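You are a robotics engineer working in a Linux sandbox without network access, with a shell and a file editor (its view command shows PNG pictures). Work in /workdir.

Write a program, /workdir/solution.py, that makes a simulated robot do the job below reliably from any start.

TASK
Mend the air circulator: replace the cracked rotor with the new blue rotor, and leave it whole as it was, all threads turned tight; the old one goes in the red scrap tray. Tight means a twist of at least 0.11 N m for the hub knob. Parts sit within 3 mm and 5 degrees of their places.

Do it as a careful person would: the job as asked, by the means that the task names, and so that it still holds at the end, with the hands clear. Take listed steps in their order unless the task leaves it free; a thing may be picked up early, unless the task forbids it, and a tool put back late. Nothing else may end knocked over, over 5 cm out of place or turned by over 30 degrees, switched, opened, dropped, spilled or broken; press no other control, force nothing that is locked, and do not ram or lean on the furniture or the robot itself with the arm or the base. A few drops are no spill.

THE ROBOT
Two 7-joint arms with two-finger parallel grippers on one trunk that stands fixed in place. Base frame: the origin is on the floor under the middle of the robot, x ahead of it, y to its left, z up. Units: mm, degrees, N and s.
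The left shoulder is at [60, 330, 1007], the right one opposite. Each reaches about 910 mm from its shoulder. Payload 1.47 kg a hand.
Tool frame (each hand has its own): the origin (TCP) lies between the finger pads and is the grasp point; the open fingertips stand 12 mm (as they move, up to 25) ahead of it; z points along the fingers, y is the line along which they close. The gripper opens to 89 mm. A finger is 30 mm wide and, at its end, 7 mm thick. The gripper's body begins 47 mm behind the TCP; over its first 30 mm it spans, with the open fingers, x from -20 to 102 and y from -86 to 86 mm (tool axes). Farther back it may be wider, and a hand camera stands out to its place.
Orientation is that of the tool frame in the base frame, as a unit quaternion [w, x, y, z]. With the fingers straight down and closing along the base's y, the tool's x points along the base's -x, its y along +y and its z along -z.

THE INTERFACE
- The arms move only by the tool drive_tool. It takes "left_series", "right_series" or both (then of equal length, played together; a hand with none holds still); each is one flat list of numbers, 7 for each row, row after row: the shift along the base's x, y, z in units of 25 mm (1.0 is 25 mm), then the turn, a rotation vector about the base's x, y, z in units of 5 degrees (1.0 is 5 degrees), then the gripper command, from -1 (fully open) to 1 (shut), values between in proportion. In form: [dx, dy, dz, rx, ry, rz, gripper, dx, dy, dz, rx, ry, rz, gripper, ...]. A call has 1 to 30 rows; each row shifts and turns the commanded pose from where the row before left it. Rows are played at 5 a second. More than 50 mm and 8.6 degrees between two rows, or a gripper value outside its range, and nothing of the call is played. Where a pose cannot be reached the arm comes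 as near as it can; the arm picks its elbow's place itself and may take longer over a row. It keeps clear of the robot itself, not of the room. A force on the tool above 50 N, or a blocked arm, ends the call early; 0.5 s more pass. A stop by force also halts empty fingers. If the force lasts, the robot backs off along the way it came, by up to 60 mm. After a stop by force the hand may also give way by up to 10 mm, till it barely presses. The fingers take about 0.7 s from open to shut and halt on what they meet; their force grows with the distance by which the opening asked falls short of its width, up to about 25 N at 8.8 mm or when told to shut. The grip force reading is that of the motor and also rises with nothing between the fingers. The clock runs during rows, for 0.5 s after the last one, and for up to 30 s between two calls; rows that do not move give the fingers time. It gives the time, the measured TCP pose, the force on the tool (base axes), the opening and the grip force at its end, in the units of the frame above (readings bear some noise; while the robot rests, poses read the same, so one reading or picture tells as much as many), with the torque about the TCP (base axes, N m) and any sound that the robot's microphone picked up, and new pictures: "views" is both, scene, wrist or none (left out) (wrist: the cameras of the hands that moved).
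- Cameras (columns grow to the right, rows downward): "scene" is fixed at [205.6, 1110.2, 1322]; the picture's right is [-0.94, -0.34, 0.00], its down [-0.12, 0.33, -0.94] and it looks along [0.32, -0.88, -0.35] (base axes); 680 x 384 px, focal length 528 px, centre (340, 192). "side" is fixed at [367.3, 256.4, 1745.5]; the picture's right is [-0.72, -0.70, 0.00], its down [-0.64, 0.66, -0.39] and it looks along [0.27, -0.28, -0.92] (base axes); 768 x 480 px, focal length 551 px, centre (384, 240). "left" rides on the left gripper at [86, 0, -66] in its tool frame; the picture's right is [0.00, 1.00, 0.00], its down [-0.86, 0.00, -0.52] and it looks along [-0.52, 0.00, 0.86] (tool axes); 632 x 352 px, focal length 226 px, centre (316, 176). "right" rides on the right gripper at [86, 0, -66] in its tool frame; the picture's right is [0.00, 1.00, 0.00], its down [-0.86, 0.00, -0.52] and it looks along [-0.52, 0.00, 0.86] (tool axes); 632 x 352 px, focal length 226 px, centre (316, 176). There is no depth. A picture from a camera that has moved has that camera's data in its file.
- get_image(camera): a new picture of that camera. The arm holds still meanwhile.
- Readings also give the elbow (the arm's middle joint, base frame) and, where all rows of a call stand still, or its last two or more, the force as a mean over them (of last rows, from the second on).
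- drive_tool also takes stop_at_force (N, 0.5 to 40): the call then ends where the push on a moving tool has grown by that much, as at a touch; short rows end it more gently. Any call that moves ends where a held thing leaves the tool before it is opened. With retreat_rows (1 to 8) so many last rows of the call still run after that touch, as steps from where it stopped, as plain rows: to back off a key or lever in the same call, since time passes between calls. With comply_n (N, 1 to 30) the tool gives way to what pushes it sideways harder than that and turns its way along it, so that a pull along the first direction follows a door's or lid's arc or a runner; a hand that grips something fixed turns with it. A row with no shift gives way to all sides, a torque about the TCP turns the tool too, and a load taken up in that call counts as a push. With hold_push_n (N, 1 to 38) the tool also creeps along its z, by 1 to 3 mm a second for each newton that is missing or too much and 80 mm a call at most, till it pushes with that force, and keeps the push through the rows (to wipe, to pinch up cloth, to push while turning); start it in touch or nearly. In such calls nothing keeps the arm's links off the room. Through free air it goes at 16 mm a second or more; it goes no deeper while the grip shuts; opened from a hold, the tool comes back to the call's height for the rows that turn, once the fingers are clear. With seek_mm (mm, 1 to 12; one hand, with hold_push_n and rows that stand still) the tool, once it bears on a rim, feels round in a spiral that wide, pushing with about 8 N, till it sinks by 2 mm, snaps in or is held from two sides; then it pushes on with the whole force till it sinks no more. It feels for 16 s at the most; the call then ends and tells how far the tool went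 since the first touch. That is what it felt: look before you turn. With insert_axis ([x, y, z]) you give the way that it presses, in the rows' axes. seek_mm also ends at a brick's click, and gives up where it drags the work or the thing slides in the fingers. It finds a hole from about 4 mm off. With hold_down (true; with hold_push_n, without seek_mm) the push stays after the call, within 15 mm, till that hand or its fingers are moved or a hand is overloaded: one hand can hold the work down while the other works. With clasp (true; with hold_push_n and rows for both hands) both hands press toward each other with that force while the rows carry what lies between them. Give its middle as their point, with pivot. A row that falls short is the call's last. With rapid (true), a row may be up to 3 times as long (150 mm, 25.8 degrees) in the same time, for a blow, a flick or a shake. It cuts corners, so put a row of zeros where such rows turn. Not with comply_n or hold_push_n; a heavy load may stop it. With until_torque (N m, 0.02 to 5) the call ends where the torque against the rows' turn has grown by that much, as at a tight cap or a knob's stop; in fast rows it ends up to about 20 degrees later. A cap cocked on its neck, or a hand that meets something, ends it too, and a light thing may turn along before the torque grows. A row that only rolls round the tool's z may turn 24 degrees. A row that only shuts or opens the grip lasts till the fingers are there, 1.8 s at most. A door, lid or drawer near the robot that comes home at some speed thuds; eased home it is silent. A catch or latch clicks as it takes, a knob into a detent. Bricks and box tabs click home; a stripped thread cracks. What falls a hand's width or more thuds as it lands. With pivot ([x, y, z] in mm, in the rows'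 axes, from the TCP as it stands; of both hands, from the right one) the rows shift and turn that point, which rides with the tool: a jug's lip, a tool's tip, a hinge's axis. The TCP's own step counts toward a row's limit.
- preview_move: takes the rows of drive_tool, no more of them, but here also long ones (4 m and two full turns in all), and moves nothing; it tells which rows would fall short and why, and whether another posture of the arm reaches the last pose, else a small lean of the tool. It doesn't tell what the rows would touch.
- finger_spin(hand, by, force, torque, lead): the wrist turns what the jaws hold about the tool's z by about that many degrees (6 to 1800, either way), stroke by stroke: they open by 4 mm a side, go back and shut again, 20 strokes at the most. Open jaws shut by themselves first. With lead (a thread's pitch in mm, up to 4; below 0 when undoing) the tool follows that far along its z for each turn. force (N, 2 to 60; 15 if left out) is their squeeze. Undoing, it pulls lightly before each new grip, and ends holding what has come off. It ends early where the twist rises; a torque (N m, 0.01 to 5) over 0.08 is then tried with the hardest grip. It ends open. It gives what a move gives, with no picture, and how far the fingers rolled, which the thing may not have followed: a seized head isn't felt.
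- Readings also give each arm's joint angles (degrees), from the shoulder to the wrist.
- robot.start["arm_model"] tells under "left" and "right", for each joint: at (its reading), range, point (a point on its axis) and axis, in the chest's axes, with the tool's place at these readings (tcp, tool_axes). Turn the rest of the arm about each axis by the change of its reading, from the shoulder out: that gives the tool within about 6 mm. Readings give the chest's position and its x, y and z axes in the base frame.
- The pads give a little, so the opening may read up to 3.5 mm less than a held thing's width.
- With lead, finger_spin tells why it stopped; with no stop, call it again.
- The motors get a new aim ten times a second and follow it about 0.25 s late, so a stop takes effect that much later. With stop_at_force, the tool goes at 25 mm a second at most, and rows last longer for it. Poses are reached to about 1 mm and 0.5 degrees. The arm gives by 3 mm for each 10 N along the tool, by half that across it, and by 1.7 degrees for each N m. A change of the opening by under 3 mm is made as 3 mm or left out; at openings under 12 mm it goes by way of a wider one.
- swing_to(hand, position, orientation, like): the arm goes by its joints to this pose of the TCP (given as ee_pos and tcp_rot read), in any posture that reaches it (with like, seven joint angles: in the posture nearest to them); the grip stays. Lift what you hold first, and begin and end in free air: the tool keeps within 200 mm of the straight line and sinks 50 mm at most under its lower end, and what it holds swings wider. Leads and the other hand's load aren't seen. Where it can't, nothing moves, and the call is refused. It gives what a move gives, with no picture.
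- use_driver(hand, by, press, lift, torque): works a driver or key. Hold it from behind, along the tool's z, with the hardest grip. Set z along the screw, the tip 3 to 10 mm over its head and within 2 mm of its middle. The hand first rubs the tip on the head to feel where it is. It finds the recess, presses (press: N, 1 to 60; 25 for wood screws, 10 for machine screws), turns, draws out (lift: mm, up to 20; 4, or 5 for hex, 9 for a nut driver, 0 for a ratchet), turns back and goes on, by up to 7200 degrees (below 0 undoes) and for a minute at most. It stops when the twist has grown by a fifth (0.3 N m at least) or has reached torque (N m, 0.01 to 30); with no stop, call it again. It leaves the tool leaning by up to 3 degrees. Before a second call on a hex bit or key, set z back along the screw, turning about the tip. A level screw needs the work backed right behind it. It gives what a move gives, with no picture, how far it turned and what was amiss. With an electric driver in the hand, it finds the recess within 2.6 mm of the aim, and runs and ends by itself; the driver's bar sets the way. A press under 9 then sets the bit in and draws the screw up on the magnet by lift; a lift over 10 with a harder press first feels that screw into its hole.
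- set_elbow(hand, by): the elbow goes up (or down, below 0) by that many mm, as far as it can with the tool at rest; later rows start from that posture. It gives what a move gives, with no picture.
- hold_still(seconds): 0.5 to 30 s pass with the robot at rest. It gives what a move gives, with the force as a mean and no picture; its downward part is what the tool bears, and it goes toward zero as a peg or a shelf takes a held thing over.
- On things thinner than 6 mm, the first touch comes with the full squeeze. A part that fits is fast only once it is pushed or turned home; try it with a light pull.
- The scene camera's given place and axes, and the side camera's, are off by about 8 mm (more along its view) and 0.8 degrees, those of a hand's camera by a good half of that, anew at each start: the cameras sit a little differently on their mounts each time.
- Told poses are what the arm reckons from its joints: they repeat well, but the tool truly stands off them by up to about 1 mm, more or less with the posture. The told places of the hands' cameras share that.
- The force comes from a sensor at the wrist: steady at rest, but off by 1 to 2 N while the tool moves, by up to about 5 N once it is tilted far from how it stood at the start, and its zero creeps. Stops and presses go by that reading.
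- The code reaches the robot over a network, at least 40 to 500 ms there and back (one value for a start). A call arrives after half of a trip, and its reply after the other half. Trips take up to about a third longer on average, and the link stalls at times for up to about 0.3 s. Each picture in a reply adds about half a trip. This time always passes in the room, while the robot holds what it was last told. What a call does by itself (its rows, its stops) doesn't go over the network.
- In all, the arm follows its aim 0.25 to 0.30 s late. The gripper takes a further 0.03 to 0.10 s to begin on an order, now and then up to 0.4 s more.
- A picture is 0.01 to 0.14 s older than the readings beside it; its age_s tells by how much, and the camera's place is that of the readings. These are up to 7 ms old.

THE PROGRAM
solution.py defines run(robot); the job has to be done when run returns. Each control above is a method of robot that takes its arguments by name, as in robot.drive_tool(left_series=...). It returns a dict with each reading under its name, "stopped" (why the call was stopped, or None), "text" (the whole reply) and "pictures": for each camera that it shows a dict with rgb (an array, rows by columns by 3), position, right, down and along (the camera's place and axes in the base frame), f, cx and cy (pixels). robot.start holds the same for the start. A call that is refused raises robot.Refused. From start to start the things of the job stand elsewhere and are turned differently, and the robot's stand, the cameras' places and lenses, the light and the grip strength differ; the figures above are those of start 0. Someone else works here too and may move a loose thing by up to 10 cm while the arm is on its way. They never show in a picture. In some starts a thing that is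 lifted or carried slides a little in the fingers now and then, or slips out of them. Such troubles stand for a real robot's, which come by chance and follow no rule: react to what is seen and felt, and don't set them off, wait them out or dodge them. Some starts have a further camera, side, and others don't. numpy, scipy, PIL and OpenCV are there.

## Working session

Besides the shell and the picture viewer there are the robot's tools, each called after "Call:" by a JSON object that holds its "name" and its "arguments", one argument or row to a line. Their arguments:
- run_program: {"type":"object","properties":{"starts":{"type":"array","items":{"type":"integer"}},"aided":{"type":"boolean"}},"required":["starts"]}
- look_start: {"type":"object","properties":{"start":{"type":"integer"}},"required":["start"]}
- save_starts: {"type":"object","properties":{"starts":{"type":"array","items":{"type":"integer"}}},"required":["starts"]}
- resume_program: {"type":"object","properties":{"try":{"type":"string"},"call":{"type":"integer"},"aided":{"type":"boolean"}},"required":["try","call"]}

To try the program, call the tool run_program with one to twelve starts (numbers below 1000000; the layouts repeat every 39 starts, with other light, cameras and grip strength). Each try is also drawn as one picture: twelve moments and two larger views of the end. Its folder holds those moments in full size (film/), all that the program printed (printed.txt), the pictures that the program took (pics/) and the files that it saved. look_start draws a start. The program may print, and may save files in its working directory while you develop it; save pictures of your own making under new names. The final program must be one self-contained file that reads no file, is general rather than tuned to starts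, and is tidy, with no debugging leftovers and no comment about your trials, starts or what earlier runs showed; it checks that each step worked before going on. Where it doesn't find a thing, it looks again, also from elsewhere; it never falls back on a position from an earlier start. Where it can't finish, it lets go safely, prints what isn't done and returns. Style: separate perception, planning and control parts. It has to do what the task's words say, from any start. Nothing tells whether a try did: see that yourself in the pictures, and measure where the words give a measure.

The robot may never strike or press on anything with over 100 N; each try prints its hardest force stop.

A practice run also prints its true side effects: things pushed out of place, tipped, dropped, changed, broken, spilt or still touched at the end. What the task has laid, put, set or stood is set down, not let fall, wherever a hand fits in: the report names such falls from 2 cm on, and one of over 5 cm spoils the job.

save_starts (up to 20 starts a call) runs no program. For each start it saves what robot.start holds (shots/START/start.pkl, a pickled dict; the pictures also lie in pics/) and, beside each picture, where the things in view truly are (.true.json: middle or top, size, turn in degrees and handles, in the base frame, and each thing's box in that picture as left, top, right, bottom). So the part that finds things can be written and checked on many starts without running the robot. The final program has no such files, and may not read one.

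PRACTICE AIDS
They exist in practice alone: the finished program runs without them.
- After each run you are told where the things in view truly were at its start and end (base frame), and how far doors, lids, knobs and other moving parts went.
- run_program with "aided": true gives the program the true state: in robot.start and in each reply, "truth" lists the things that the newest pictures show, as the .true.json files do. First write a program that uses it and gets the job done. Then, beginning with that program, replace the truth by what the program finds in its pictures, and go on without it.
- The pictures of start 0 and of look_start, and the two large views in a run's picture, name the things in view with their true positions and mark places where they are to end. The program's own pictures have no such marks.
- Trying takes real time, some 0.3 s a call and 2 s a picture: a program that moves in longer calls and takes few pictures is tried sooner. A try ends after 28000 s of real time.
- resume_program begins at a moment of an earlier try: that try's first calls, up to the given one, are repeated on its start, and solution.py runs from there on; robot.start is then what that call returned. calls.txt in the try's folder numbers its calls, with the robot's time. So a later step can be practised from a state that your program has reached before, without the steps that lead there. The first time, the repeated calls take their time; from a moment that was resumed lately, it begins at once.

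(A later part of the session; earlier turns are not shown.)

Call:
{"name": "run_program", "arguments": {
  "starts": [39,45,46],
  "aided": true
}}

```text
start 39: the program ran to its end; ended at 377 s after 105 calls; force stops 0; side effects: wf knob is still touched; picture: runs/024_start39/film.png
truly, at the start (base frame, mm): circulator motor middle [685.0, -179.0, 807.0], turned -93.0 degrees; new blue rotor middle [508.0, 117.0, 757.0], turned 53.0 degrees; wire guard middle [685.0, -179.0, 878.0], turned -93.0 degrees; hub knob middle [671.0, -178.0, 873.0], turned -93.0 degrees; guard peg middle [774.0, -184.0, 858.0], turned -93.0 degrees; guard peg middle [624.0, -85.0, 858.0], turned -93.0 degrees; guard peg middle [613.0, -265.0, 858.0], turned -93.0 degrees; cracked rotor middle [671.0, -178.0, 847.0], turned -93.0 degrees; scrap top [715.0, 263.0, 746.0], turned -91.0 degrees
truly, at the end (base frame, mm): circulator motor middle [684.0, -179.0, 807.0], turned -94.0 degrees; new blue rotor middle [508.0, 117.0, 757.0], turned 53.0 degrees; wire guard middle [712.0, -418.0, 770.0], turned -93.0 degrees; hub knob middle [388.0, -449.0, 1091.0], turned -104.0 degrees; guard peg middle [501.0, -218.0, 760.0], turned 15.0 degrees; guard peg middle [499.0, -268.0, 760.0], turned -66.0 degrees; guard peg middle [499.0, -317.0, 760.0], turned -144.0 degrees; cracked rotor middle [671.0, -178.0, 847.0], turned -94.0 degrees; scrap top [715.0, 263.0, 746.0], turned -91.0 degrees
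unscrew the knob: the right hand cannot get the knob to its place
unscrew the knob: the right hand cannot get the knob to its place
unscrew the knob: the right hand cannot get the knob to its place
unscrew the knob: the right hand cannot get the knob to its place
unscrew the knob: the right hand cannot get the knob to its place
unscrew the knob: the right hand cannot get the knob to its place
Not done: unscrew the knob; take off the old rotor; fit the new rotor; screw the knob tight; fit the guard; press home the first peg; press home the second peg; press home the third peg; put the old rotor in the scrap tray

start 45: the program ran to its end; ended at 381 s after 101 calls; force stops 0; side effects: wf knob is still touched; picture: runs/024_start45/film.png
truly, at the start (base frame, mm): circulator motor middle [494.0, -146.0, 807.0], turned -43.0 degrees; new blue rotor middle [414.0, 114.0, 757.0], turned -90.0 degrees; wire guard middle [494.0, -146.0, 878.0], turned -43.0 degrees; hub knob middle [484.0, -156.0, 873.0], turned -43.0 degrees; guard peg middle [555.0, -80.0, 858.0], turned -43.0 degrees; guard peg middle [383.0, -133.0, 858.0], turned -43.0 degrees; guard peg middle [515.0, -255.0, 858.0], turned -43.0 degrees; cracked rotor middle [484.0, -156.0, 847.0], turned -43.0 degrees; scrap top [565.0, 278.0, 746.0], turned -90.0 degrees; blue job board middle [497.0, -58.0, 743.0], turned -90.0 degrees; red scrap tray middle [565.0, 278.0, 758.0], turned -90.0 degrees; circulator leaflet middle [782.0, -60.0, 863.0], turned -86.0 degrees
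truly, at the end (base frame, mm): circulator motor middle [494.0, -146.0, 807.0], turned -43.0 degrees; new blue rotor middle [414.0, 114.0, 757.0], turned -90.0 degrees; wire guard middle [487.0, -381.0, 770.0], turned -43.0 degrees; hub knob middle [389.0, -449.0, 1091.0], turned -58.0 degrees; guard peg middle [363.0, -208.0, 760.0], turned 159.0 degrees; guard peg middle [363.0, -259.0, 760.0], turned 97.0 degrees; guard peg middle [364.0, -308.0, 760.0], turned 25.0 degrees; cracked rotor middle [484.0, -156.0, 847.0], turned -43.0 degrees; scrap top [565.0, 278.0, 746.0], turned -90.0 degrees
unscrew the knob: the right hand cannot get the knob to its place
unscrew the knob: the right hand cannot get the knob to its place
unscrew the knob: the right hand cannot get the knob to its place
unscrew the knob: the right hand cannot get the knob to its place
unscrew the knob: the right hand cannot get the knob to its place
unscrew the knob: the right hand cannot get the knob to its place
Not done: unscrew the knob; take off the old rotor; fit the new rotor; screw the knob tight; fit the guard; press home the first peg; press home the second peg; press home the third peg; put the old rotor in the scrap tray

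start 46: the program ran to its end; ended at 54 s after 36 calls; force stops 0; side effects: none; picture: runs/024_start46/film.png
truly, at the start (base frame, mm): circulator motor middle [370.0, -202.0, 807.0], turned -133.0 degrees; new blue rotor middle [266.0, 163.0, 757.0], turned 1.0 degrees; wire guard middle [370.0, -202.0, 878.0], turned -133.0 degrees; hub knob middle [360.0, -193.0, 873.0], turned -133.0 degrees; guard peg middle [436.0, -264.0, 858.0], turned -133.0 degrees; guard peg middle [383.0, -91.0, 858.0], turned -133.0 degrees; guard peg middle [260.0, -223.0, 858.0], turned -133.0 degrees; cracked rotor middle [360.0, -193.0, 847.0], turned -133.0 degrees; scrap top [454.0, 298.0, 746.0], turned -90.0 degrees; circulator leaflet middle [672.0, -130.0, 863.0], turned -87.0 degrees; blue job board middle [381.0, -36.0, 743.0], turned -90.0 degrees
truly, at the end (base frame, mm): circulator motor middle [370.0, -202.0, 807.0], turned -133.0 degrees; new blue rotor middle [266.0, 163.0, 757.0], turned 1.0 degrees; wire guard middle [370.0, -202.0, 878.0], turned -133.0 degrees; hub knob middle [360.0, -193.0, 873.0], turned -133.0 degrees; guard peg middle [436.0, -264.0, 858.0], turned -133.0 degrees; guard peg middle [383.0, -91.0, 858.0], turned -133.0 degrees; guard peg middle [260.0, -223.0, 858.0], turned -133.0 degrees; cracked rotor middle [360.0, -193.0, 847.0], turned -133.0 degrees; scrap top [454.0, 298.0, 746.0], turned -90.0 degrees; red scrap tray middle [454.0, 298.0, 758.0], turned -90.0 degrees; blue job board middle [381.0, -36.0, 743.0], turned -90.0 degrees; circulator leaflet middle [672.0, -130.0, 863.0], turned -87.0 degrees
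find the things: the circulator is not in sight
find the things: the circulator is not in sight
find the things: the circulator is not in sight
find the things: the circulator is not in sight
find the things: the circulator is not in sight
find the things: the circulator is not in sight
Not done: find the things; take out the third peg; take out the second peg; take out the first peg; take off the guard; unscrew the knob; take off the old rotor; fit the new rotor; screw the knob tight; fit the guard; press home the first peg; press home the second peg; press home the third peg; put the old rotor in the scrap tray
Traceback (most recent call last):
  File "solution.py", line 1818, in run
    try: _run(robot)
         ~~~~^^^^^^^
  File "solution.py", line 1760, in run
    job.attempt("clear the hands", job.finish)
    ~~~~~~~~~~~^^^^^^^^^^^^^^^^^^^^^^^^^^^^^^^
  File "solution.py", line 1811, in _attempt
    return _att(self,title,st)
  File "solution.py", line 1559, in attempt
    step()
    ~~~~^^
  File "solution.py", line 1809, in st
    try: step()
         ~~~~^^
  File "solution.py", line 1745, in finish
    self.hands.park(arm)
    ~~~~~~~~~~~~~~~^^^^^
  File "solution.py", line 1304, in park
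    arm.travel(self.bench.room(), PARKING[arm.side])
               ^^^^^^^^^^^^^^^
AttributeError: 'NoneType' object has no attribute 'room'
```

```bash
cd /workdir; wc -l dev/src/*.py dev/dbg.py solution.py; cat dev/src/a_base.py
```

```text
   212 dev/src/a_base.py
   413 dev/src/b_see.py
   420 dev/src/c_plan.py
   157 dev/src/d_ctrl.py
   314 dev/src/e_skill.py
   244 dev/src/f_job.py
    60 dev/dbg.py
  1820 solution.py
  3640 total
"""Mend the air circulator: swap its cracked rotor for the new blue one.

The pegs are parked in the wooden sockets, guard and knob on the job board. The
cracked rotor goes to the scrap tray, and everything is put together again.
All places come from the pictures of the hand cameras.

Parts of this file: dimensions, geometry, perception, planning, control, the job.
Units are mm, degrees, N and s; places are in the robot's base frame.
"""
import itertools
from collections import namedtuple
from functools import partial

import cv2
import numpy as np
from scipy import ndimage
from scipy.optimize import least_squares
from scipy.spatial import cKDTree
from scipy.spatial.transform import Rotation

# ======================================================================================
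# Dimensions of the parts. Heights on the circulator count from the top of the board.
# ======================================================================================

BOARD_HALF = (165.0, 430.0)
TRAY_HALF, TRAY_FLOOR, TRAY_HEIGHT = 90.0, 4.0, 32.0
SOCKET_RADIUS, SOCKET_HEIGHT, SOCKET_SPACING = 11.0, 15.0, 50.0
PEG_RADIUS, PEG_HEAD, PEG_SHANK, SHANK_RADIUS = 9.3, 18.0, 14.5, 2.6
KNOB_RADIUS, KNOB_HEIGHT, THREAD_PITCH, THREAD_LENGTH = 13.8, 22.0, 1.5, 8.0
HUB_RADIUS, HUB_HEIGHT, BORE_RADIUS, ROTOR_RADIUS = 21.0, 30.0, 4.1, 72.0
RIM_RADIUS, RIM_HEIGHT = 90.0, 5.5
LUG_CIRCLE, LUG_RADIUS = 104.0, 12.0
BOSS_RADIUS, BOSS_FOOT, GUARD_HEIGHT = 22.9, 40.8, 55.8
ROTOR_SEAT, GUARD_SEAT, PEG_SEAT, KNOB_SEAT, SHAFT_TOP = 90.0, 108.0, 113.5, 120.0, 131.0

# How a part is held: its width between the pads, the opening to come with, and how high
# over its foot the fingertips go. `period` is the turn after which it looks the same.
Part = namedtuple("Part", "radius height width opening tips period")
PARTS = {"guard": Part(LUG_CIRCLE + LUG_RADIUS, GUARD_HEIGHT, 46.0, 62.0, 46.0, 120),
         "rotor": Part(ROTOR_RADIUS, HUB_HEIGHT, 41.5, 58.0, 21.0, 90),
         "knob": Part(KNOB_RADIUS, KNOB_HEIGHT, 27.3, 44.0, 5.0, None),
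         "peg": Part(PEG_RADIUS, PEG_HEAD, 18.9, 31.0, 4.5, None)}
PEGS = ("first peg", "second peg", "third peg")


def kind_of(name):
    return name.split()[-1]


class Trouble(Exception):
    """A step did not work out; it may be tried again."""


class Slipped(Trouble):
    """The held thing has left the fingers."""


# ======================================================================================
# Geometry
# ======================================================================================

ORIGIN, UP = np.zeros(3), np.array([0.0, 0.0, 1.0])


def vec(*numbers):
    return np.array(numbers, float)


def norm(v):
    return np.linalg.norm(v, axis=-1)


def bearing(angle):
    """The level unit vector at this angle from the base's x."""
    return vec(np.cos(np.radians(angle)), np.sin(np.radians(angle)), 0.0)


def angle_of(v):
    return float(np.degrees(np.arctan2(v[1], v[0])))


def wrap(angle, about=0.0, period=360.0):
    return about + (angle - about + period / 2) % period - period / 2


def rotation(vector):
    return Rotation.from_rotvec(np.radians(vector)).as_matrix()


def rotation_vector(matrix):
    return np.degrees(Rotation.from_matrix(matrix).as_rotvec())


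def turned(angle):
    return rotation(angle * UP)


def ring(centre, radius, count):
    a = np.arange(count) * 2 * np.pi / count
    return centre + radius * np.stack([np.cos(a), np.sin(a), 0 * a], axis=1)


class Frame(namedtuple("Frame", "p axes")):
    """A place with its axes. That of a part lies in the middle of its foot, z up."""

    @property
    def yaw(self):
        return angle_of(self.axes[:2, 0] + self.axes[:2, 1] @ [[0, -1], [1, 0]])

    @property
    def tilt(self):
        return float(np.degrees(np.arccos(np.clip(self.axes[2, 2], -1, 1))))

    def point(self, local):
        return self.p + np.asarray(local, float) @ self.axes.T

    def local(self, point):
        return (np.asarray(point, float) - self.p) @ self.axes

    def carry(self, local):
        """The frame that stands at `local` in this one."""
        return Frame(self.point(local.p), self.axes @ local.axes)

    def relate(self, other):
        """Where `other` stands in this frame."""
        return Frame(self.local(other.p), self.axes.T @ other.axes)

    def nudged(self, change, about=None):
        """Shifted by change[:3] and turned by change[3:], along and about the axes of the
        frame `about`, or else the base's axes at its own origin."""
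        about = about or Frame(self.p, np.eye(3))
        return about.carry(Frame(change[:3], rotation(change[3:]))).carry(about.relate(self))


def upright(p, yaw=0.0):
    return Frame(np.asarray(p, float), turned(yaw))


class Pose(namedtuple("Pose", "p heading pitch")):
    """A tool pose with a level closing line. The camera stands out toward `heading`,
    and the fingers lean that way by `pitch`."""

    @classmethod
    def nearest(cls, frame):
        heading = angle_of(frame.axes[:, 1]) + 90
        z = frame.axes[:, 2]
        return cls(frame.p, heading, angle_of([-z[2], z @ bearing(heading)]))

    @property
    def axes(self):
        ahead, pitch = bearing(self.heading), np.radians(self.pitch)
        x = np.cos(pitch) * ahead + np.sin(pitch) * UP
        z = np.sin(pitch) * ahead - np.cos(pitch) * UP
        return np.stack([x, vec(ahead[1], -ahead[0], 0), z], axis=1)

    @property
    def frame(self):
        return Frame(self.p, self.axes)

    def shifted(self, by):
        return self._replace(p=self.p + by)

    def raised(self, by):
        return self.shifted(by * UP)

    def at_height(self, z):
        return self.raised(z - self.p[2])

    def toward(self, other, share):
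        return Pose(*(a + (b - a) * share for a, b in zip(self, other)))


def lying(name, point, heading):
    """The frame of a part that lies on the board at `point`, its foot toward `heading`."""
    return Frame(point + PARTS[kind_of(name)].radius * UP, Pose(point, heading, 90.0).axes * [1, -1, -1])


def foot_heading(frame):
    return angle_of(-frame.axes[:, 2])


LUGS = [LUG_CIRCLE * bearing(120 * k) for k in range(3)]
OPEN, CAMERA_AT, CAMERA_LEAN = 89.0, vec(86, 0, -66), 31.0
CORNERS = np.array(list(itertools.product((False, True), repeat=3)))


def fingertip(opening):
    """How far the fingertips stand ahead of the TCP."""
    return float(np.sqrt(55.0 ** 2 - (opening / 2 - 9.0) ** 2) - 30.0)


def hand_boxes(opening):
    """The hand as boxes in tool axes: low corners, high corners, and the gap each wants.
    The fingers and their links come first."""
    half, tip = opening / 2, fingertip(opening)
    boxes = []
    for wide, outer, back, front, gap in ((15, half + 7, tip - 8, tip, 1.2),
                                          (15, half + 14, tip - 42, tip - 8, 1.2),
                                          (13, half + 22, -47, tip - 42, 4),
                                          (13, half + 36, -47, tip - 51, 4),
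                                          (8, 53 + 0.84 * half, -80, tip - 62, 5)):
        boxes.append((-wide, half, back, wide, outer, front, gap))
        boxes.append((-wide, -outer, back, wide, -half, front, gap))
    boxes += [(-23, -52, -80, 31, 52, -47, 7), (-37, -52, -300, 37, 52, -80, 8),
              (-56, -19, -122, -30, 19, -77, 7), (37, -10, -130, 80, 10, -85, 8),
              (75, -22, -100, 103, 22, -62, 8), (75, -22, -100, 112, 22, -76, 8)]
    boxes = np.array(boxes, float)
    return boxes[:, :3], boxes[:, 3:6], boxes[:, 6]


def box_corners(low, high):
    return np.where(CORNERS, high[:, None], low[:, None])
```

```bash
cd /workdir; cat dev/src/b_see.py
```

```text
# ======================================================================================
# Perception: pictures and colours
# ======================================================================================

BOARD_TINT = vec(0.19, 0.16)   # log(G / R) and log(B / G) of the board in white light


def ramp(value, zero, one):
    return np.clip((value - zero) / (one - zero), 0, 1)


# How much a pixel is of each colour, from log(G / R), log(B / G) and the log of its
# brightness against the board.
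COLOURS = {
    "board": lambda a, b, v: ramp(b, -0.12, 0.04) * ramp(a, 0.55, 0.4) * ramp(a, -0.3, -0.1),
    "teal": lambda a, b, v: ramp(a, 0.15, 0.42) * ramp(b, 0.13, 0.03),
    "blue": lambda a, b, v: np.maximum(ramp(a, 0.28, 0.48) * ramp(b, 0.04, 0.12) * ramp(v, -0.1, 0.2),
                                       ramp(v, 0.5, 0.8) * ramp(b, 0.0, 0.05)),
    "tan": lambda a, b, v: ramp(b, -0.12, -0.3) * ramp(a, -0.3, -0.2),
    "wood": lambda a, b, v: ramp(b, -0.1, -0.3) * ramp(a, -0.7, -0.55),
    "red": lambda a, b, v: ramp(a, -0.35, -0.6) * ramp(b, -0.35, -0.25),
    "white": lambda a, b, v: ramp(v, 0.25, 0.65) * ramp(abs(b + 0.05), 0.25, 0.15)
    * ramp(abs(a), 0.3, 0.18),
    "black": lambda a, b, v: ramp(v + a + b, 0.05, -0.35) * ramp(b, -0.4, -0.25),
}


class Camera:
    """What is known about a hand camera: how it sits on its mount, and its colour cast."""

    def __init__(self):
        self.mount = np.zeros(6)
        self.cast = np.zeros(2)
        self.calibrated = False


class View:
    """A picture of a hand camera."""

    def __init__(self, picture, camera, tool, opening):
        self.camera, self.tool = camera, tool
        self.rgb = cv2.GaussianBlur(picture["rgb"].astype(np.float32), (0, 0), 0.6)
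        self.logs = np.log(self.rgb + 2)
        axes = np.array([picture[name] for name in ("right", "down", "along")]).T
        self.told = Frame(np.array(picture["position"], float),
                          Rotation.from_matrix(axes).as_matrix())
        self.focal, self.centre = picture["f"], vec(picture["cx"], picture["cy"]) - 0.5
        self.maps = {}
        self.clear = np.ones(self.rgb.shape[:2], np.float32)
        self.clear[:3] = self.clear[-20:] = self.clear[:, :3] = self.clear[:, -3:] = 0
        for corners in box_corners(*hand_boxes(opening)[:2])[:10]:
            self.cover(tool.point(corners))

    def cover(self, points):
        """Leave out the part of the picture that a thing with these points hides."""
        hull = cv2.convexHull(self.project(points).astype(np.float32))
        hull = np.clip(hull, -2000, 2000).astype(np.int32)
        cv2.fillConvexPoly(self.clear, hull, 0)
        cv2.polylines(self.clear, [hull], True, 0, 5)

    def eye(self, mount=None):
        mount = self.camera.mount if mount is None else mount
        return self.told.carry(Frame(mount[:3], rotation(mount[3:])))

    def project(self, points, mount=None):
        local = self.eye(mount).local(points)
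        return self.centre + self.focal * local[..., :2] / np.maximum(local[..., 2:], 1.0)

    def hit(self, pixel, height):
        """The point at this height that is seen at this pixel."""
        eye = self.eye()
        ray = eye.axes @ np.append((pixel - self.centre) / self.focal, 1)
        return eye.p + ray * (height - eye.p[2]) / ray[2]

    def tints(self):
        return np.diff(self.logs, axis=2) - self.camera.cast.astype(np.float32)

    def colour(self, name):
        if "logs" not in self.maps:
            tints, green = self.tints(), self.logs[..., 1]
            board = green[(norm(tints - BOARD_TINT) < 0.13) & (self.clear > 0)]
            usual = np.log(78.0)
            level = np.clip(np.median(board), usual - 0.5, usual + 0.5) if board.size > 3000 else usual
            self.maps["logs"] = tints[..., 0], tints[..., 1], green - level
        if name not in self.maps:
            self.maps[name] = COLOURS[name](*self.maps["logs"]).astype(np.float32)
        return self.maps[name]

    def balance(self, board):
        """Take the camera's colour cast from how the board looks in this picture."""
        grid = np.mgrid[-150:151:15, -420:421:15, 0:1].reshape(3, -1).T
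        pixels = self.project(board.point(grid))[None]
        tints = sample(np.diff(self.logs, axis=2), pixels)[sample(self.clear, pixels) > 0.99]
        bluer = tints[tints.sum(axis=1) > np.percentile(tints.sum(axis=1), 25)]
        self.camera.cast = np.median(bluer, axis=0) - BOARD_TINT
        self.maps.clear()


def sample(image, pixels):
    """The image at a 2-D array of pixels; 0 outside of it."""
    pixels = np.clip(pixels, -9, 9999).astype(np.float32)
    return cv2.remap(image, pixels[..., 0], pixels[..., 1], cv2.INTER_LINEAR)


# ======================================================================================
# Perception: the outlines of things
# ======================================================================================

# A convex piece of a thing. Its outline is an edge with `inside` on its inner side and,
# if given, `outside` on its outer side.
Piece = namedtuple("Piece", "points inside outside", defaults=(None,))
Edges = namedtuple("Edges", "view points normals pixels tried")


def round_piece(centre, profile, inside, outside=None):
    rings = [ring(centre + z * UP, r, 96 if r > 40 else 40) for r, z in profile]
    return Piece(np.vstack(rings), inside, outside)


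def placed(pieces, frame):
    return [piece._replace(points=frame.point(piece.points)) for piece in pieces]


BLADE = np.array([(24.8, -12.6, 3.9), (38.4, -21.3, 4.2), (49.0, -25.0, 4.5), (60.6, -24.7, 5.0),
                  (68.0, -15.9, 6.7), (71.9, -3.4, 8.8), (71.8, 10.6, 10.9), (67.7, 26.1, 13.4),
                  (59.3, 38.9, 15.9), (46.3, 46.9, 18.0), (38.9, 38.7, 18.0), (22.6, 12.1, 19.1)])


def rotor_pieces(colour):
    return ([round_piece(ORIGIN, [(HUB_RADIUS, 0), (HUB_RADIUS, HUB_HEIGHT - 1.4)], colour),
             round_piece(ORIGIN, [(BORE_RADIUS, HUB_HEIGHT)], None, colour)]
            + [Piece(BLADE @ turned(90 * k).T, colour) for k in range(4)])


PIECES = {
    "board": [Piece(np.array([(x * BOARD_HALF[0], y * BOARD_HALF[1], 0)
                              for x in (-1, 1) for y in (-1, 1)]), "board", "wood")],
    "tray": [Piece(box_corners(vec(-TRAY_HALF, -TRAY_HALF, 0)[None],
                               vec(TRAY_HALF, TRAY_HALF, TRAY_HEIGHT)[None])[0], "red")],
    "socket": [round_piece(ORIGIN, [(SOCKET_RADIUS, 0), (SOCKET_RADIUS, SOCKET_HEIGHT)], "wood")],
    "sockets": [round_piece(vec(0, SOCKET_SPACING * k, 0), [(SOCKET_RADIUS, 0), (SOCKET_RADIUS, SOCKET_HEIGHT)], "wood")
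                for k in (-1, 0, 1)],
    "peg hole": [round_piece(ORIGIN, [(3.0, -1.0)], None, "white")],
    "guard": [round_piece(ORIGIN, [(BOSS_RADIUS, BOSS_FOOT), (BOSS_RADIUS, GUARD_HEIGHT)], "teal"),
              round_piece(ORIGIN, [(RIM_RADIUS, 0), (RIM_RADIUS, RIM_HEIGHT)], "teal")]
    + [round_piece(lug, [(LUG_RADIUS, 0), (LUG_RADIUS, RIM_HEIGHT)], "teal") for lug in LUGS],
    "motor": [round_piece(ORIGIN, [(RIM_RADIUS, 102), (RIM_RADIUS, GUARD_SEAT)], "white")]
    + [round_piece(lug, [(LUG_RADIUS, 96), (LUG_RADIUS, GUARD_SEAT)], "white") for lug in LUGS],
    "peg": [round_piece(ORIGIN, [(PEG_RADIUS, -0.5), (PEG_RADIUS, PEG_HEAD - 0.2)], "black"),
            round_piece(ORIGIN, [(SHANK_RADIUS, -PEG_SHANK), (SHANK_RADIUS, 0)], "black")],
    "knob": [round_piece(ORIGIN, [(KNOB_RADIUS, 0), (KNOB_RADIUS, KNOB_HEIGHT - 1)], "teal")],
    "new rotor": rotor_pieces("blue"),
    "old rotor": rotor_pieces("tan"),
}


def pieces_of(name):
    return PIECES.get(name) or PIECES[kind_of(name)]


def fan_pieces(fitted):
    """What shows best of the circulator with these parts on it."""
    if "guard" not in fitted:
        return PIECES["motor"]
    return placed(PIECES["guard"], fitted["guard"]) + [
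        piece for name in PEGS if name in fitted for piece in placed(PIECES["peg"][:1], fitted[name])]


def outline(view, piece, frame):
    """Points along a piece's outline: on the thing, in the picture, and the outward normals."""
    pixels = view.project(frame.point(piece.points))
    order = cv2.convexHull(np.clip(pixels, -1e4, 1e4).astype(np.float32), returnPoints=False)[:, 0]
    order = np.append(order, order[0])
    sides = np.diff(pixels[order], axis=0)
    way = np.append(0, np.cumsum(norm(sides)))
    along = np.linspace(0, way[-1], int(np.clip(way[-1] / 2.5, 16, 200)), endpoint=False)
    side = np.clip(np.searchsorted(way, along, "right") - 1, 0, len(sides) - 1)
    points = np.stack([np.interp(along, way, piece.points[order, k]) for k in range(3)], axis=1)
    normals = sides[side] @ [[0, -1], [1, 0]] / (norm(sides[side])[:, None] + 1e-9)
    pixels = view.project(frame.point(points))
    seen = sample(view.clear, pixels[None])[0] > 0.99
    return points[seen], pixels[seen], normals[seen]


def edge_likeness(view, piece, inner, outer):
    """How well the colours at the inner and outer pixels suit this piece's edge."""
    if piece.inside is None:
        darker = sample(view.logs[..., 1], outer) - sample(view.logs[..., 1], inner)
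        return sample(view.colour(piece.outside), outer) * ramp(darker, 0.15, 0.5)
    inside = view.colour(piece.inside)
    outside = (sample(view.colour(piece.outside), outer) if piece.outside
               else 1 - sample(inside, outer))
    return sample(inside, inner) * outside * sample(view.clear, outer)


def best_shift(view, pieces, frame, reach):
    """The shift in the picture, up to `reach` pixels, at which the outlines suit it best."""
    steps = np.arange(-reach, reach + 0.1, 1.0 if reach < 8 else 1.5)
    shifts = np.stack(np.meshgrid(steps, steps), axis=-1).reshape(-1, 1, 2)
    score = -0.001 * norm(shifts[:, 0])
    for piece in pieces:
        _, pixels, normals = outline(view, piece, frame)
        if len(pixels):
            inner, outer = pixels - 1.5 * normals, pixels + 1.5 * normals
            likeness = edge_likeness(view, piece, inner + shifts, outer + shifts)
            score = score + likeness.sum(axis=1) / np.sqrt(len(pixels))
    return score.max(), shifts[score.argmax(), 0]


def find_edges(view, pieces, frame, span, shift=0.0):
    """Where the picture shows the outlines, within `span` pixels of where they should be."""
    steps = np.arange(-span - 2, span + 2.01, 0.25)
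    found, tried = [(np.zeros((0, 3)), np.zeros((0, 2)), np.zeros((0, 2)))], 0
    for piece in pieces:
        points, pixels, normals = outline(view, piece, frame)
        if not len(points):
            continue
        across = (pixels + shift)[:, None] + steps[:, None] * normals[:, None]
        colours = sample(view.rgb, across)
        slope = norm(colours[:, 11:-5] - colours[:, 5:-11])
        likeness = edge_likeness(view, piece, across[:, 1:-15], across[:, 15:-1])
        peak = (slope[:, 1:-1] >= slope[:, :-2]) & (slope[:, 1:-1] > slope[:, 2:])
        strength = peak * slope[:, 1:-1] * likeness[:, 1:-1] * (likeness[:, 1:-1] > 0.2)
        rows, best = np.arange(len(points)), strength.argmax(axis=1) + 1
        before, at, after = (slope[rows, best + k] for k in (-1, 0, 1))
        offset = steps[best + 8] + 0.125 * (before - after) / np.minimum(before - 2 * at + after, -1e-6)
        good = strength.max(axis=1) > 5
        found.append((points[good], normals[good], (pixels + shift + offset[:, None] * normals)[good]))
        tried += len(points)
    return Edges(view, *(np.vstack(part) for part in zip(*found)), tried)


def misfit(edges, frame, mount=None):
    """How many pixels each edge lies off the outline of a thing at `frame`."""
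    off = edges.pixels - edges.view.project(frame.point(edges.points), mount)
    return (off * edges.normals).sum(axis=1)


def tamed(misses, scale):
    """Misfits as residuals in which stray edges count little."""
    return np.sign(misses) * scale * np.sqrt(np.log1p((misses / scale) ** 2)) / 0.6


# ======================================================================================
# Perception: fitting and finding things
# ======================================================================================

# `share` is the part of the visible outline that the picture bears out, `count` the
# number of such edge points.
Fit = namedtuple("Fit", "frame share count")
RESTING = vec(20, 20, 0.6, 0.02, 0.02, 10)
NARROWING = ((3.5, 1.5), (2.0, 0.7), (1.5, 0.4))


def fit(view, pieces, guess, reach=4.0, spread=RESTING, about=None):
    """Fit a thing's outlines to a picture. It may be `reach` mm from the guess; `spread`
    tells how freely it shifts along and turns about each axis of `about`."""
    distance = norm(guess.point(pieces[0].points.mean(axis=0)) - view.eye().p)
    _, shift = best_shift(view, pieces, guess, min(reach * view.focal / distance, 24))
    change = np.zeros(6)
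    for span, scale in NARROWING:
        edges = find_edges(view, pieces, guess.nudged(change, about), span, shift)
        change = least_squares(
            lambda c: np.append(tamed(misfit(edges, guess.nudged(c, about)), scale), c / spread),
            change, max_nfev=15).x
        shift = 0.0
    frame = guess.nudged(change, about)
    count = int((abs(misfit(edges, frame)) < 0.8).sum())
    return Fit(frame, count / max(edges.tried, 1), count)


def sound(found):
    """Whether the picture bears a fit out."""
    return found.share > 0.33 and found.count >= 10


def fit_any(view, pieces, guesses, reach):
    """Fit a thing that is near one of these guesses."""
    distance = norm(guesses[0].point(pieces[0].points.mean(axis=0)) - view.eye().p)
    pixels = min(reach * view.focal / distance, 10)
    return fit(view, pieces, max(guesses, key=lambda g: best_shift(view, pieces, g, pixels)[0]), reach)


def fit_held(view, name, held):
    """Fit a part that sits in the hand about as `held` says."""
    pinch = view.tool.carry(Frame(vec(0, 0, 18), np.eye(3)))
    twist = 5.0 if PARTS[kind_of(name)].period else 0.02
    return fit(view, pieces_of(name), view.tool.carry(held), 4, vec(2, 0.4, 0.8, 0.3, 2, twist), pinch)


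def plan_map(view, image, frame, half, step):
    """The image laid on the plane of `frame`, and the points of that plane."""
    grid = np.mgrid[-half[0]:half[0] + 1:step, -half[1]:half[1] + 1:step, 0:1]
    points = frame.point(np.moveaxis(grid[..., 0], 0, -1))
    pixels = view.project(points)
    return sample(image * view.clear, pixels), sample(view.clear, pixels), points


# For a rough search: colour, height, the radii between which it shows, and those of a
# ring that is free of it.
BLOBS = {
    "guard": ("teal", 52, (0, 19), (29, 37)),
    "motor": ("white", 106, (82, 89), (94, 101)),
    "knob": ("teal", 14, (0, 11), (21, 27)),
    "new rotor": ("blue", 14, (0, 66), (78, 88)),
    "old rotor": ("tan", 14, (0, 66), (78, 88)),
    "peg": ("black", 9, (0, 8), (20, 26)),
    "socket": ("wood", 10, (0, 9), (17, 22)),
    "tray": ("red", 16, (0, 80), (135, 150)),
}


def blobs(view, kind, area, half, count=3):
    """The likeliest places of a thing that stands on the plane of `area`."""
    colour, height, inner, outer = BLOBS[kind]
    step = 2 if outer[1] < 110 else 4
    area = area._replace(p=area.p + height * UP)
    image, _, points = plan_map(view, view.colour(colour), area, np.add(half, outer[1]), step)
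    radius = norm(np.moveaxis(np.mgrid[-outer[1]:outer[1] + 1:step, -outer[1]:outer[1] + 1:step], 0, -1))
    plus, minus = (((low <= radius) & (radius <= high)).astype(np.float32) for low, high in (inner, outer))
    score = cv2.filter2D(image, -1, plus / plus.sum() - minus / minus.sum())
    score[(abs(area.local(points)[..., :2]) > half).any(axis=-1)] = 0
    peaks = np.argwhere((score == ndimage.maximum_filter(score, 21)) & (score > 0.2))
    peaks = sorted(map(tuple, peaks), key=lambda peak: -score[peak])[:count]
    return [points[peak] - height * UP for peak in peaks]


def find_fan(view, fitted, board, yaw):
    """The circulator anywhere on the board, its turn counted nearest to `yaw`."""
    kind, height = ("guard", GUARD_SEAT) if "guard" in fitted else ("motor", 0.0)
    return [fit_any(view, fan_pieces(fitted),
                    [upright(spot - height * UP, yaw + turn) for turn in range(-60, 60, 4)], 6)
            for spot in blobs(view, kind, board._replace(p=board.p + height * UP), BOARD_HALF)]


def find_loose(view, name, board, yaw):
    """A loose thing anywhere on the board, its turn counted nearest to `yaw`."""
    fits = []
    for spot in blobs(view, name if name in BLOBS else kind_of(name), board, np.add(BOARD_HALF, 20)):
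        if name in PEGS:
            guesses = [lying(name, spot + 8 * bearing(turn), turn) for turn in range(0, 360, 15)]
        else:
            period = 90 if name == "tray" else PARTS[kind_of(name)].period or 1
            guesses = [upright(spot, yaw + turn) for turn in np.arange(-period / 2, period / 2, 5)]
        fits.append(fit_any(view, pieces_of(name), guesses, 6))
    return fits


def find_sockets(views, board):
    """The middle of the row of three peg sockets along the board's edge; or None."""
    spots = [fit(view, PIECES["socket"], upright(spot)) for view in views
             for spot in blobs(view, "socket", board, np.subtract(BOARD_HALF, 14), 6)]
    spots = np.array([spot.frame.p for spot in spots if spot.share > 0.6]).reshape(-1, 3)
    step = SOCKET_SPACING * board.axes[:, 1]
    for middle in spots:
        if all(norm(spots - middle - k * step).min() < 8 for k in (-1, 1)):
            return upright(middle, board.yaw)
    return None


def find_board(views):
    """The job board, as the large blue oblong on the table; None if there is none."""
    step, best = 8, (0.0, None)
    grid = abs(np.moveaxis(np.mgrid[-200:201:step, -464:465:step], 0, -1)) - BOARD_HALF
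    beyond = grid.max(axis=-1)
    plus, minus = ((low < beyond) & (beyond < high) for low, high in ((-45, -6), (6, 30)))
    for height, yaw in itertools.product(range(660, 841, 12), range(-12, 13, 3)):
        area = upright(vec(560, 0, height), yaw)
        maps = [plan_map(view, view.logs[..., 2] - view.logs[..., 0], area, (520, 760), step)
                for view in views]
        blue, seen = (sum(m[k] for m in maps) for k in (0, 1))
        means = []
        for band in (plus, minus):
            band = band.astype(np.float32) / band.sum()
            means.append(cv2.filter2D(blue, -1, band, borderType=cv2.BORDER_CONSTANT)
                         / np.maximum(cv2.filter2D(seen, -1, band, borderType=cv2.BORDER_CONSTANT),
                                      0.6 * len(views)))
        score = means[0] - means[1]
        peak = np.unravel_index(score.argmax(), score.shape)
        if score[peak] > max(best[0], 0.3):
            best = score[peak], upright(maps[0][2][peak], yaw)
    return best[1]


def calibrate(camera, sightings, things, height_spread):
    """Adjust a camera's mount and the frames of resting things to several pictures.
    `things` are (pieces, frame) pairs, `sightings` (view, index of a thing) pairs.
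    Gives the frames and, for each sighting, the share of its outline that fits."""
    views = list({id(view): view for view, _ in sightings}.values())
    spread = np.concatenate([[5, 5, 5, 0.6, 0.6, 0.6, height_spread], np.tile([20, 20, 10], len(things)),
                             np.full(3 * len(views), 0.25)])
    state = np.append(camera.mount, np.zeros(len(spread) - 6))

    def frame_in(state, view, index):
        x, y, yaw = state[7 + 3 * index:][:3]
        sway = 0 if view is None else state[7 + 3 * (len(things) + views.index(view)):][:3]
        return things[index][1].nudged(np.append(vec(x, y, state[6]) + sway, yaw * UP))

    def misses(state):
        return [misfit(e, frame_in(state, *s), state[:6]) for e, s in zip(edges, sightings)]

    for reach, (span, scale) in zip((13, 4, 0, 0), NARROWING[:1] + NARROWING):
        edges = []
        for view, index in sightings:
            pieces, frame = things[index][0], frame_in(state, view, index)
            edges.append(find_edges(view, pieces, frame, span, best_shift(view, pieces, frame, reach)[1]))
        state = least_squares(lambda s: np.append(tamed(np.concatenate(misses(s)), scale), s / spread),
                              state, x_scale=spread, max_nfev=12).x
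        camera.mount = state[:6]
    shares = [(abs(miss) < 0.8).sum() / max(e.tried, 1) for miss, e in zip(misses(state), edges)]
    return [frame_in(state, None, index) for index in range(len(things))], shares
```

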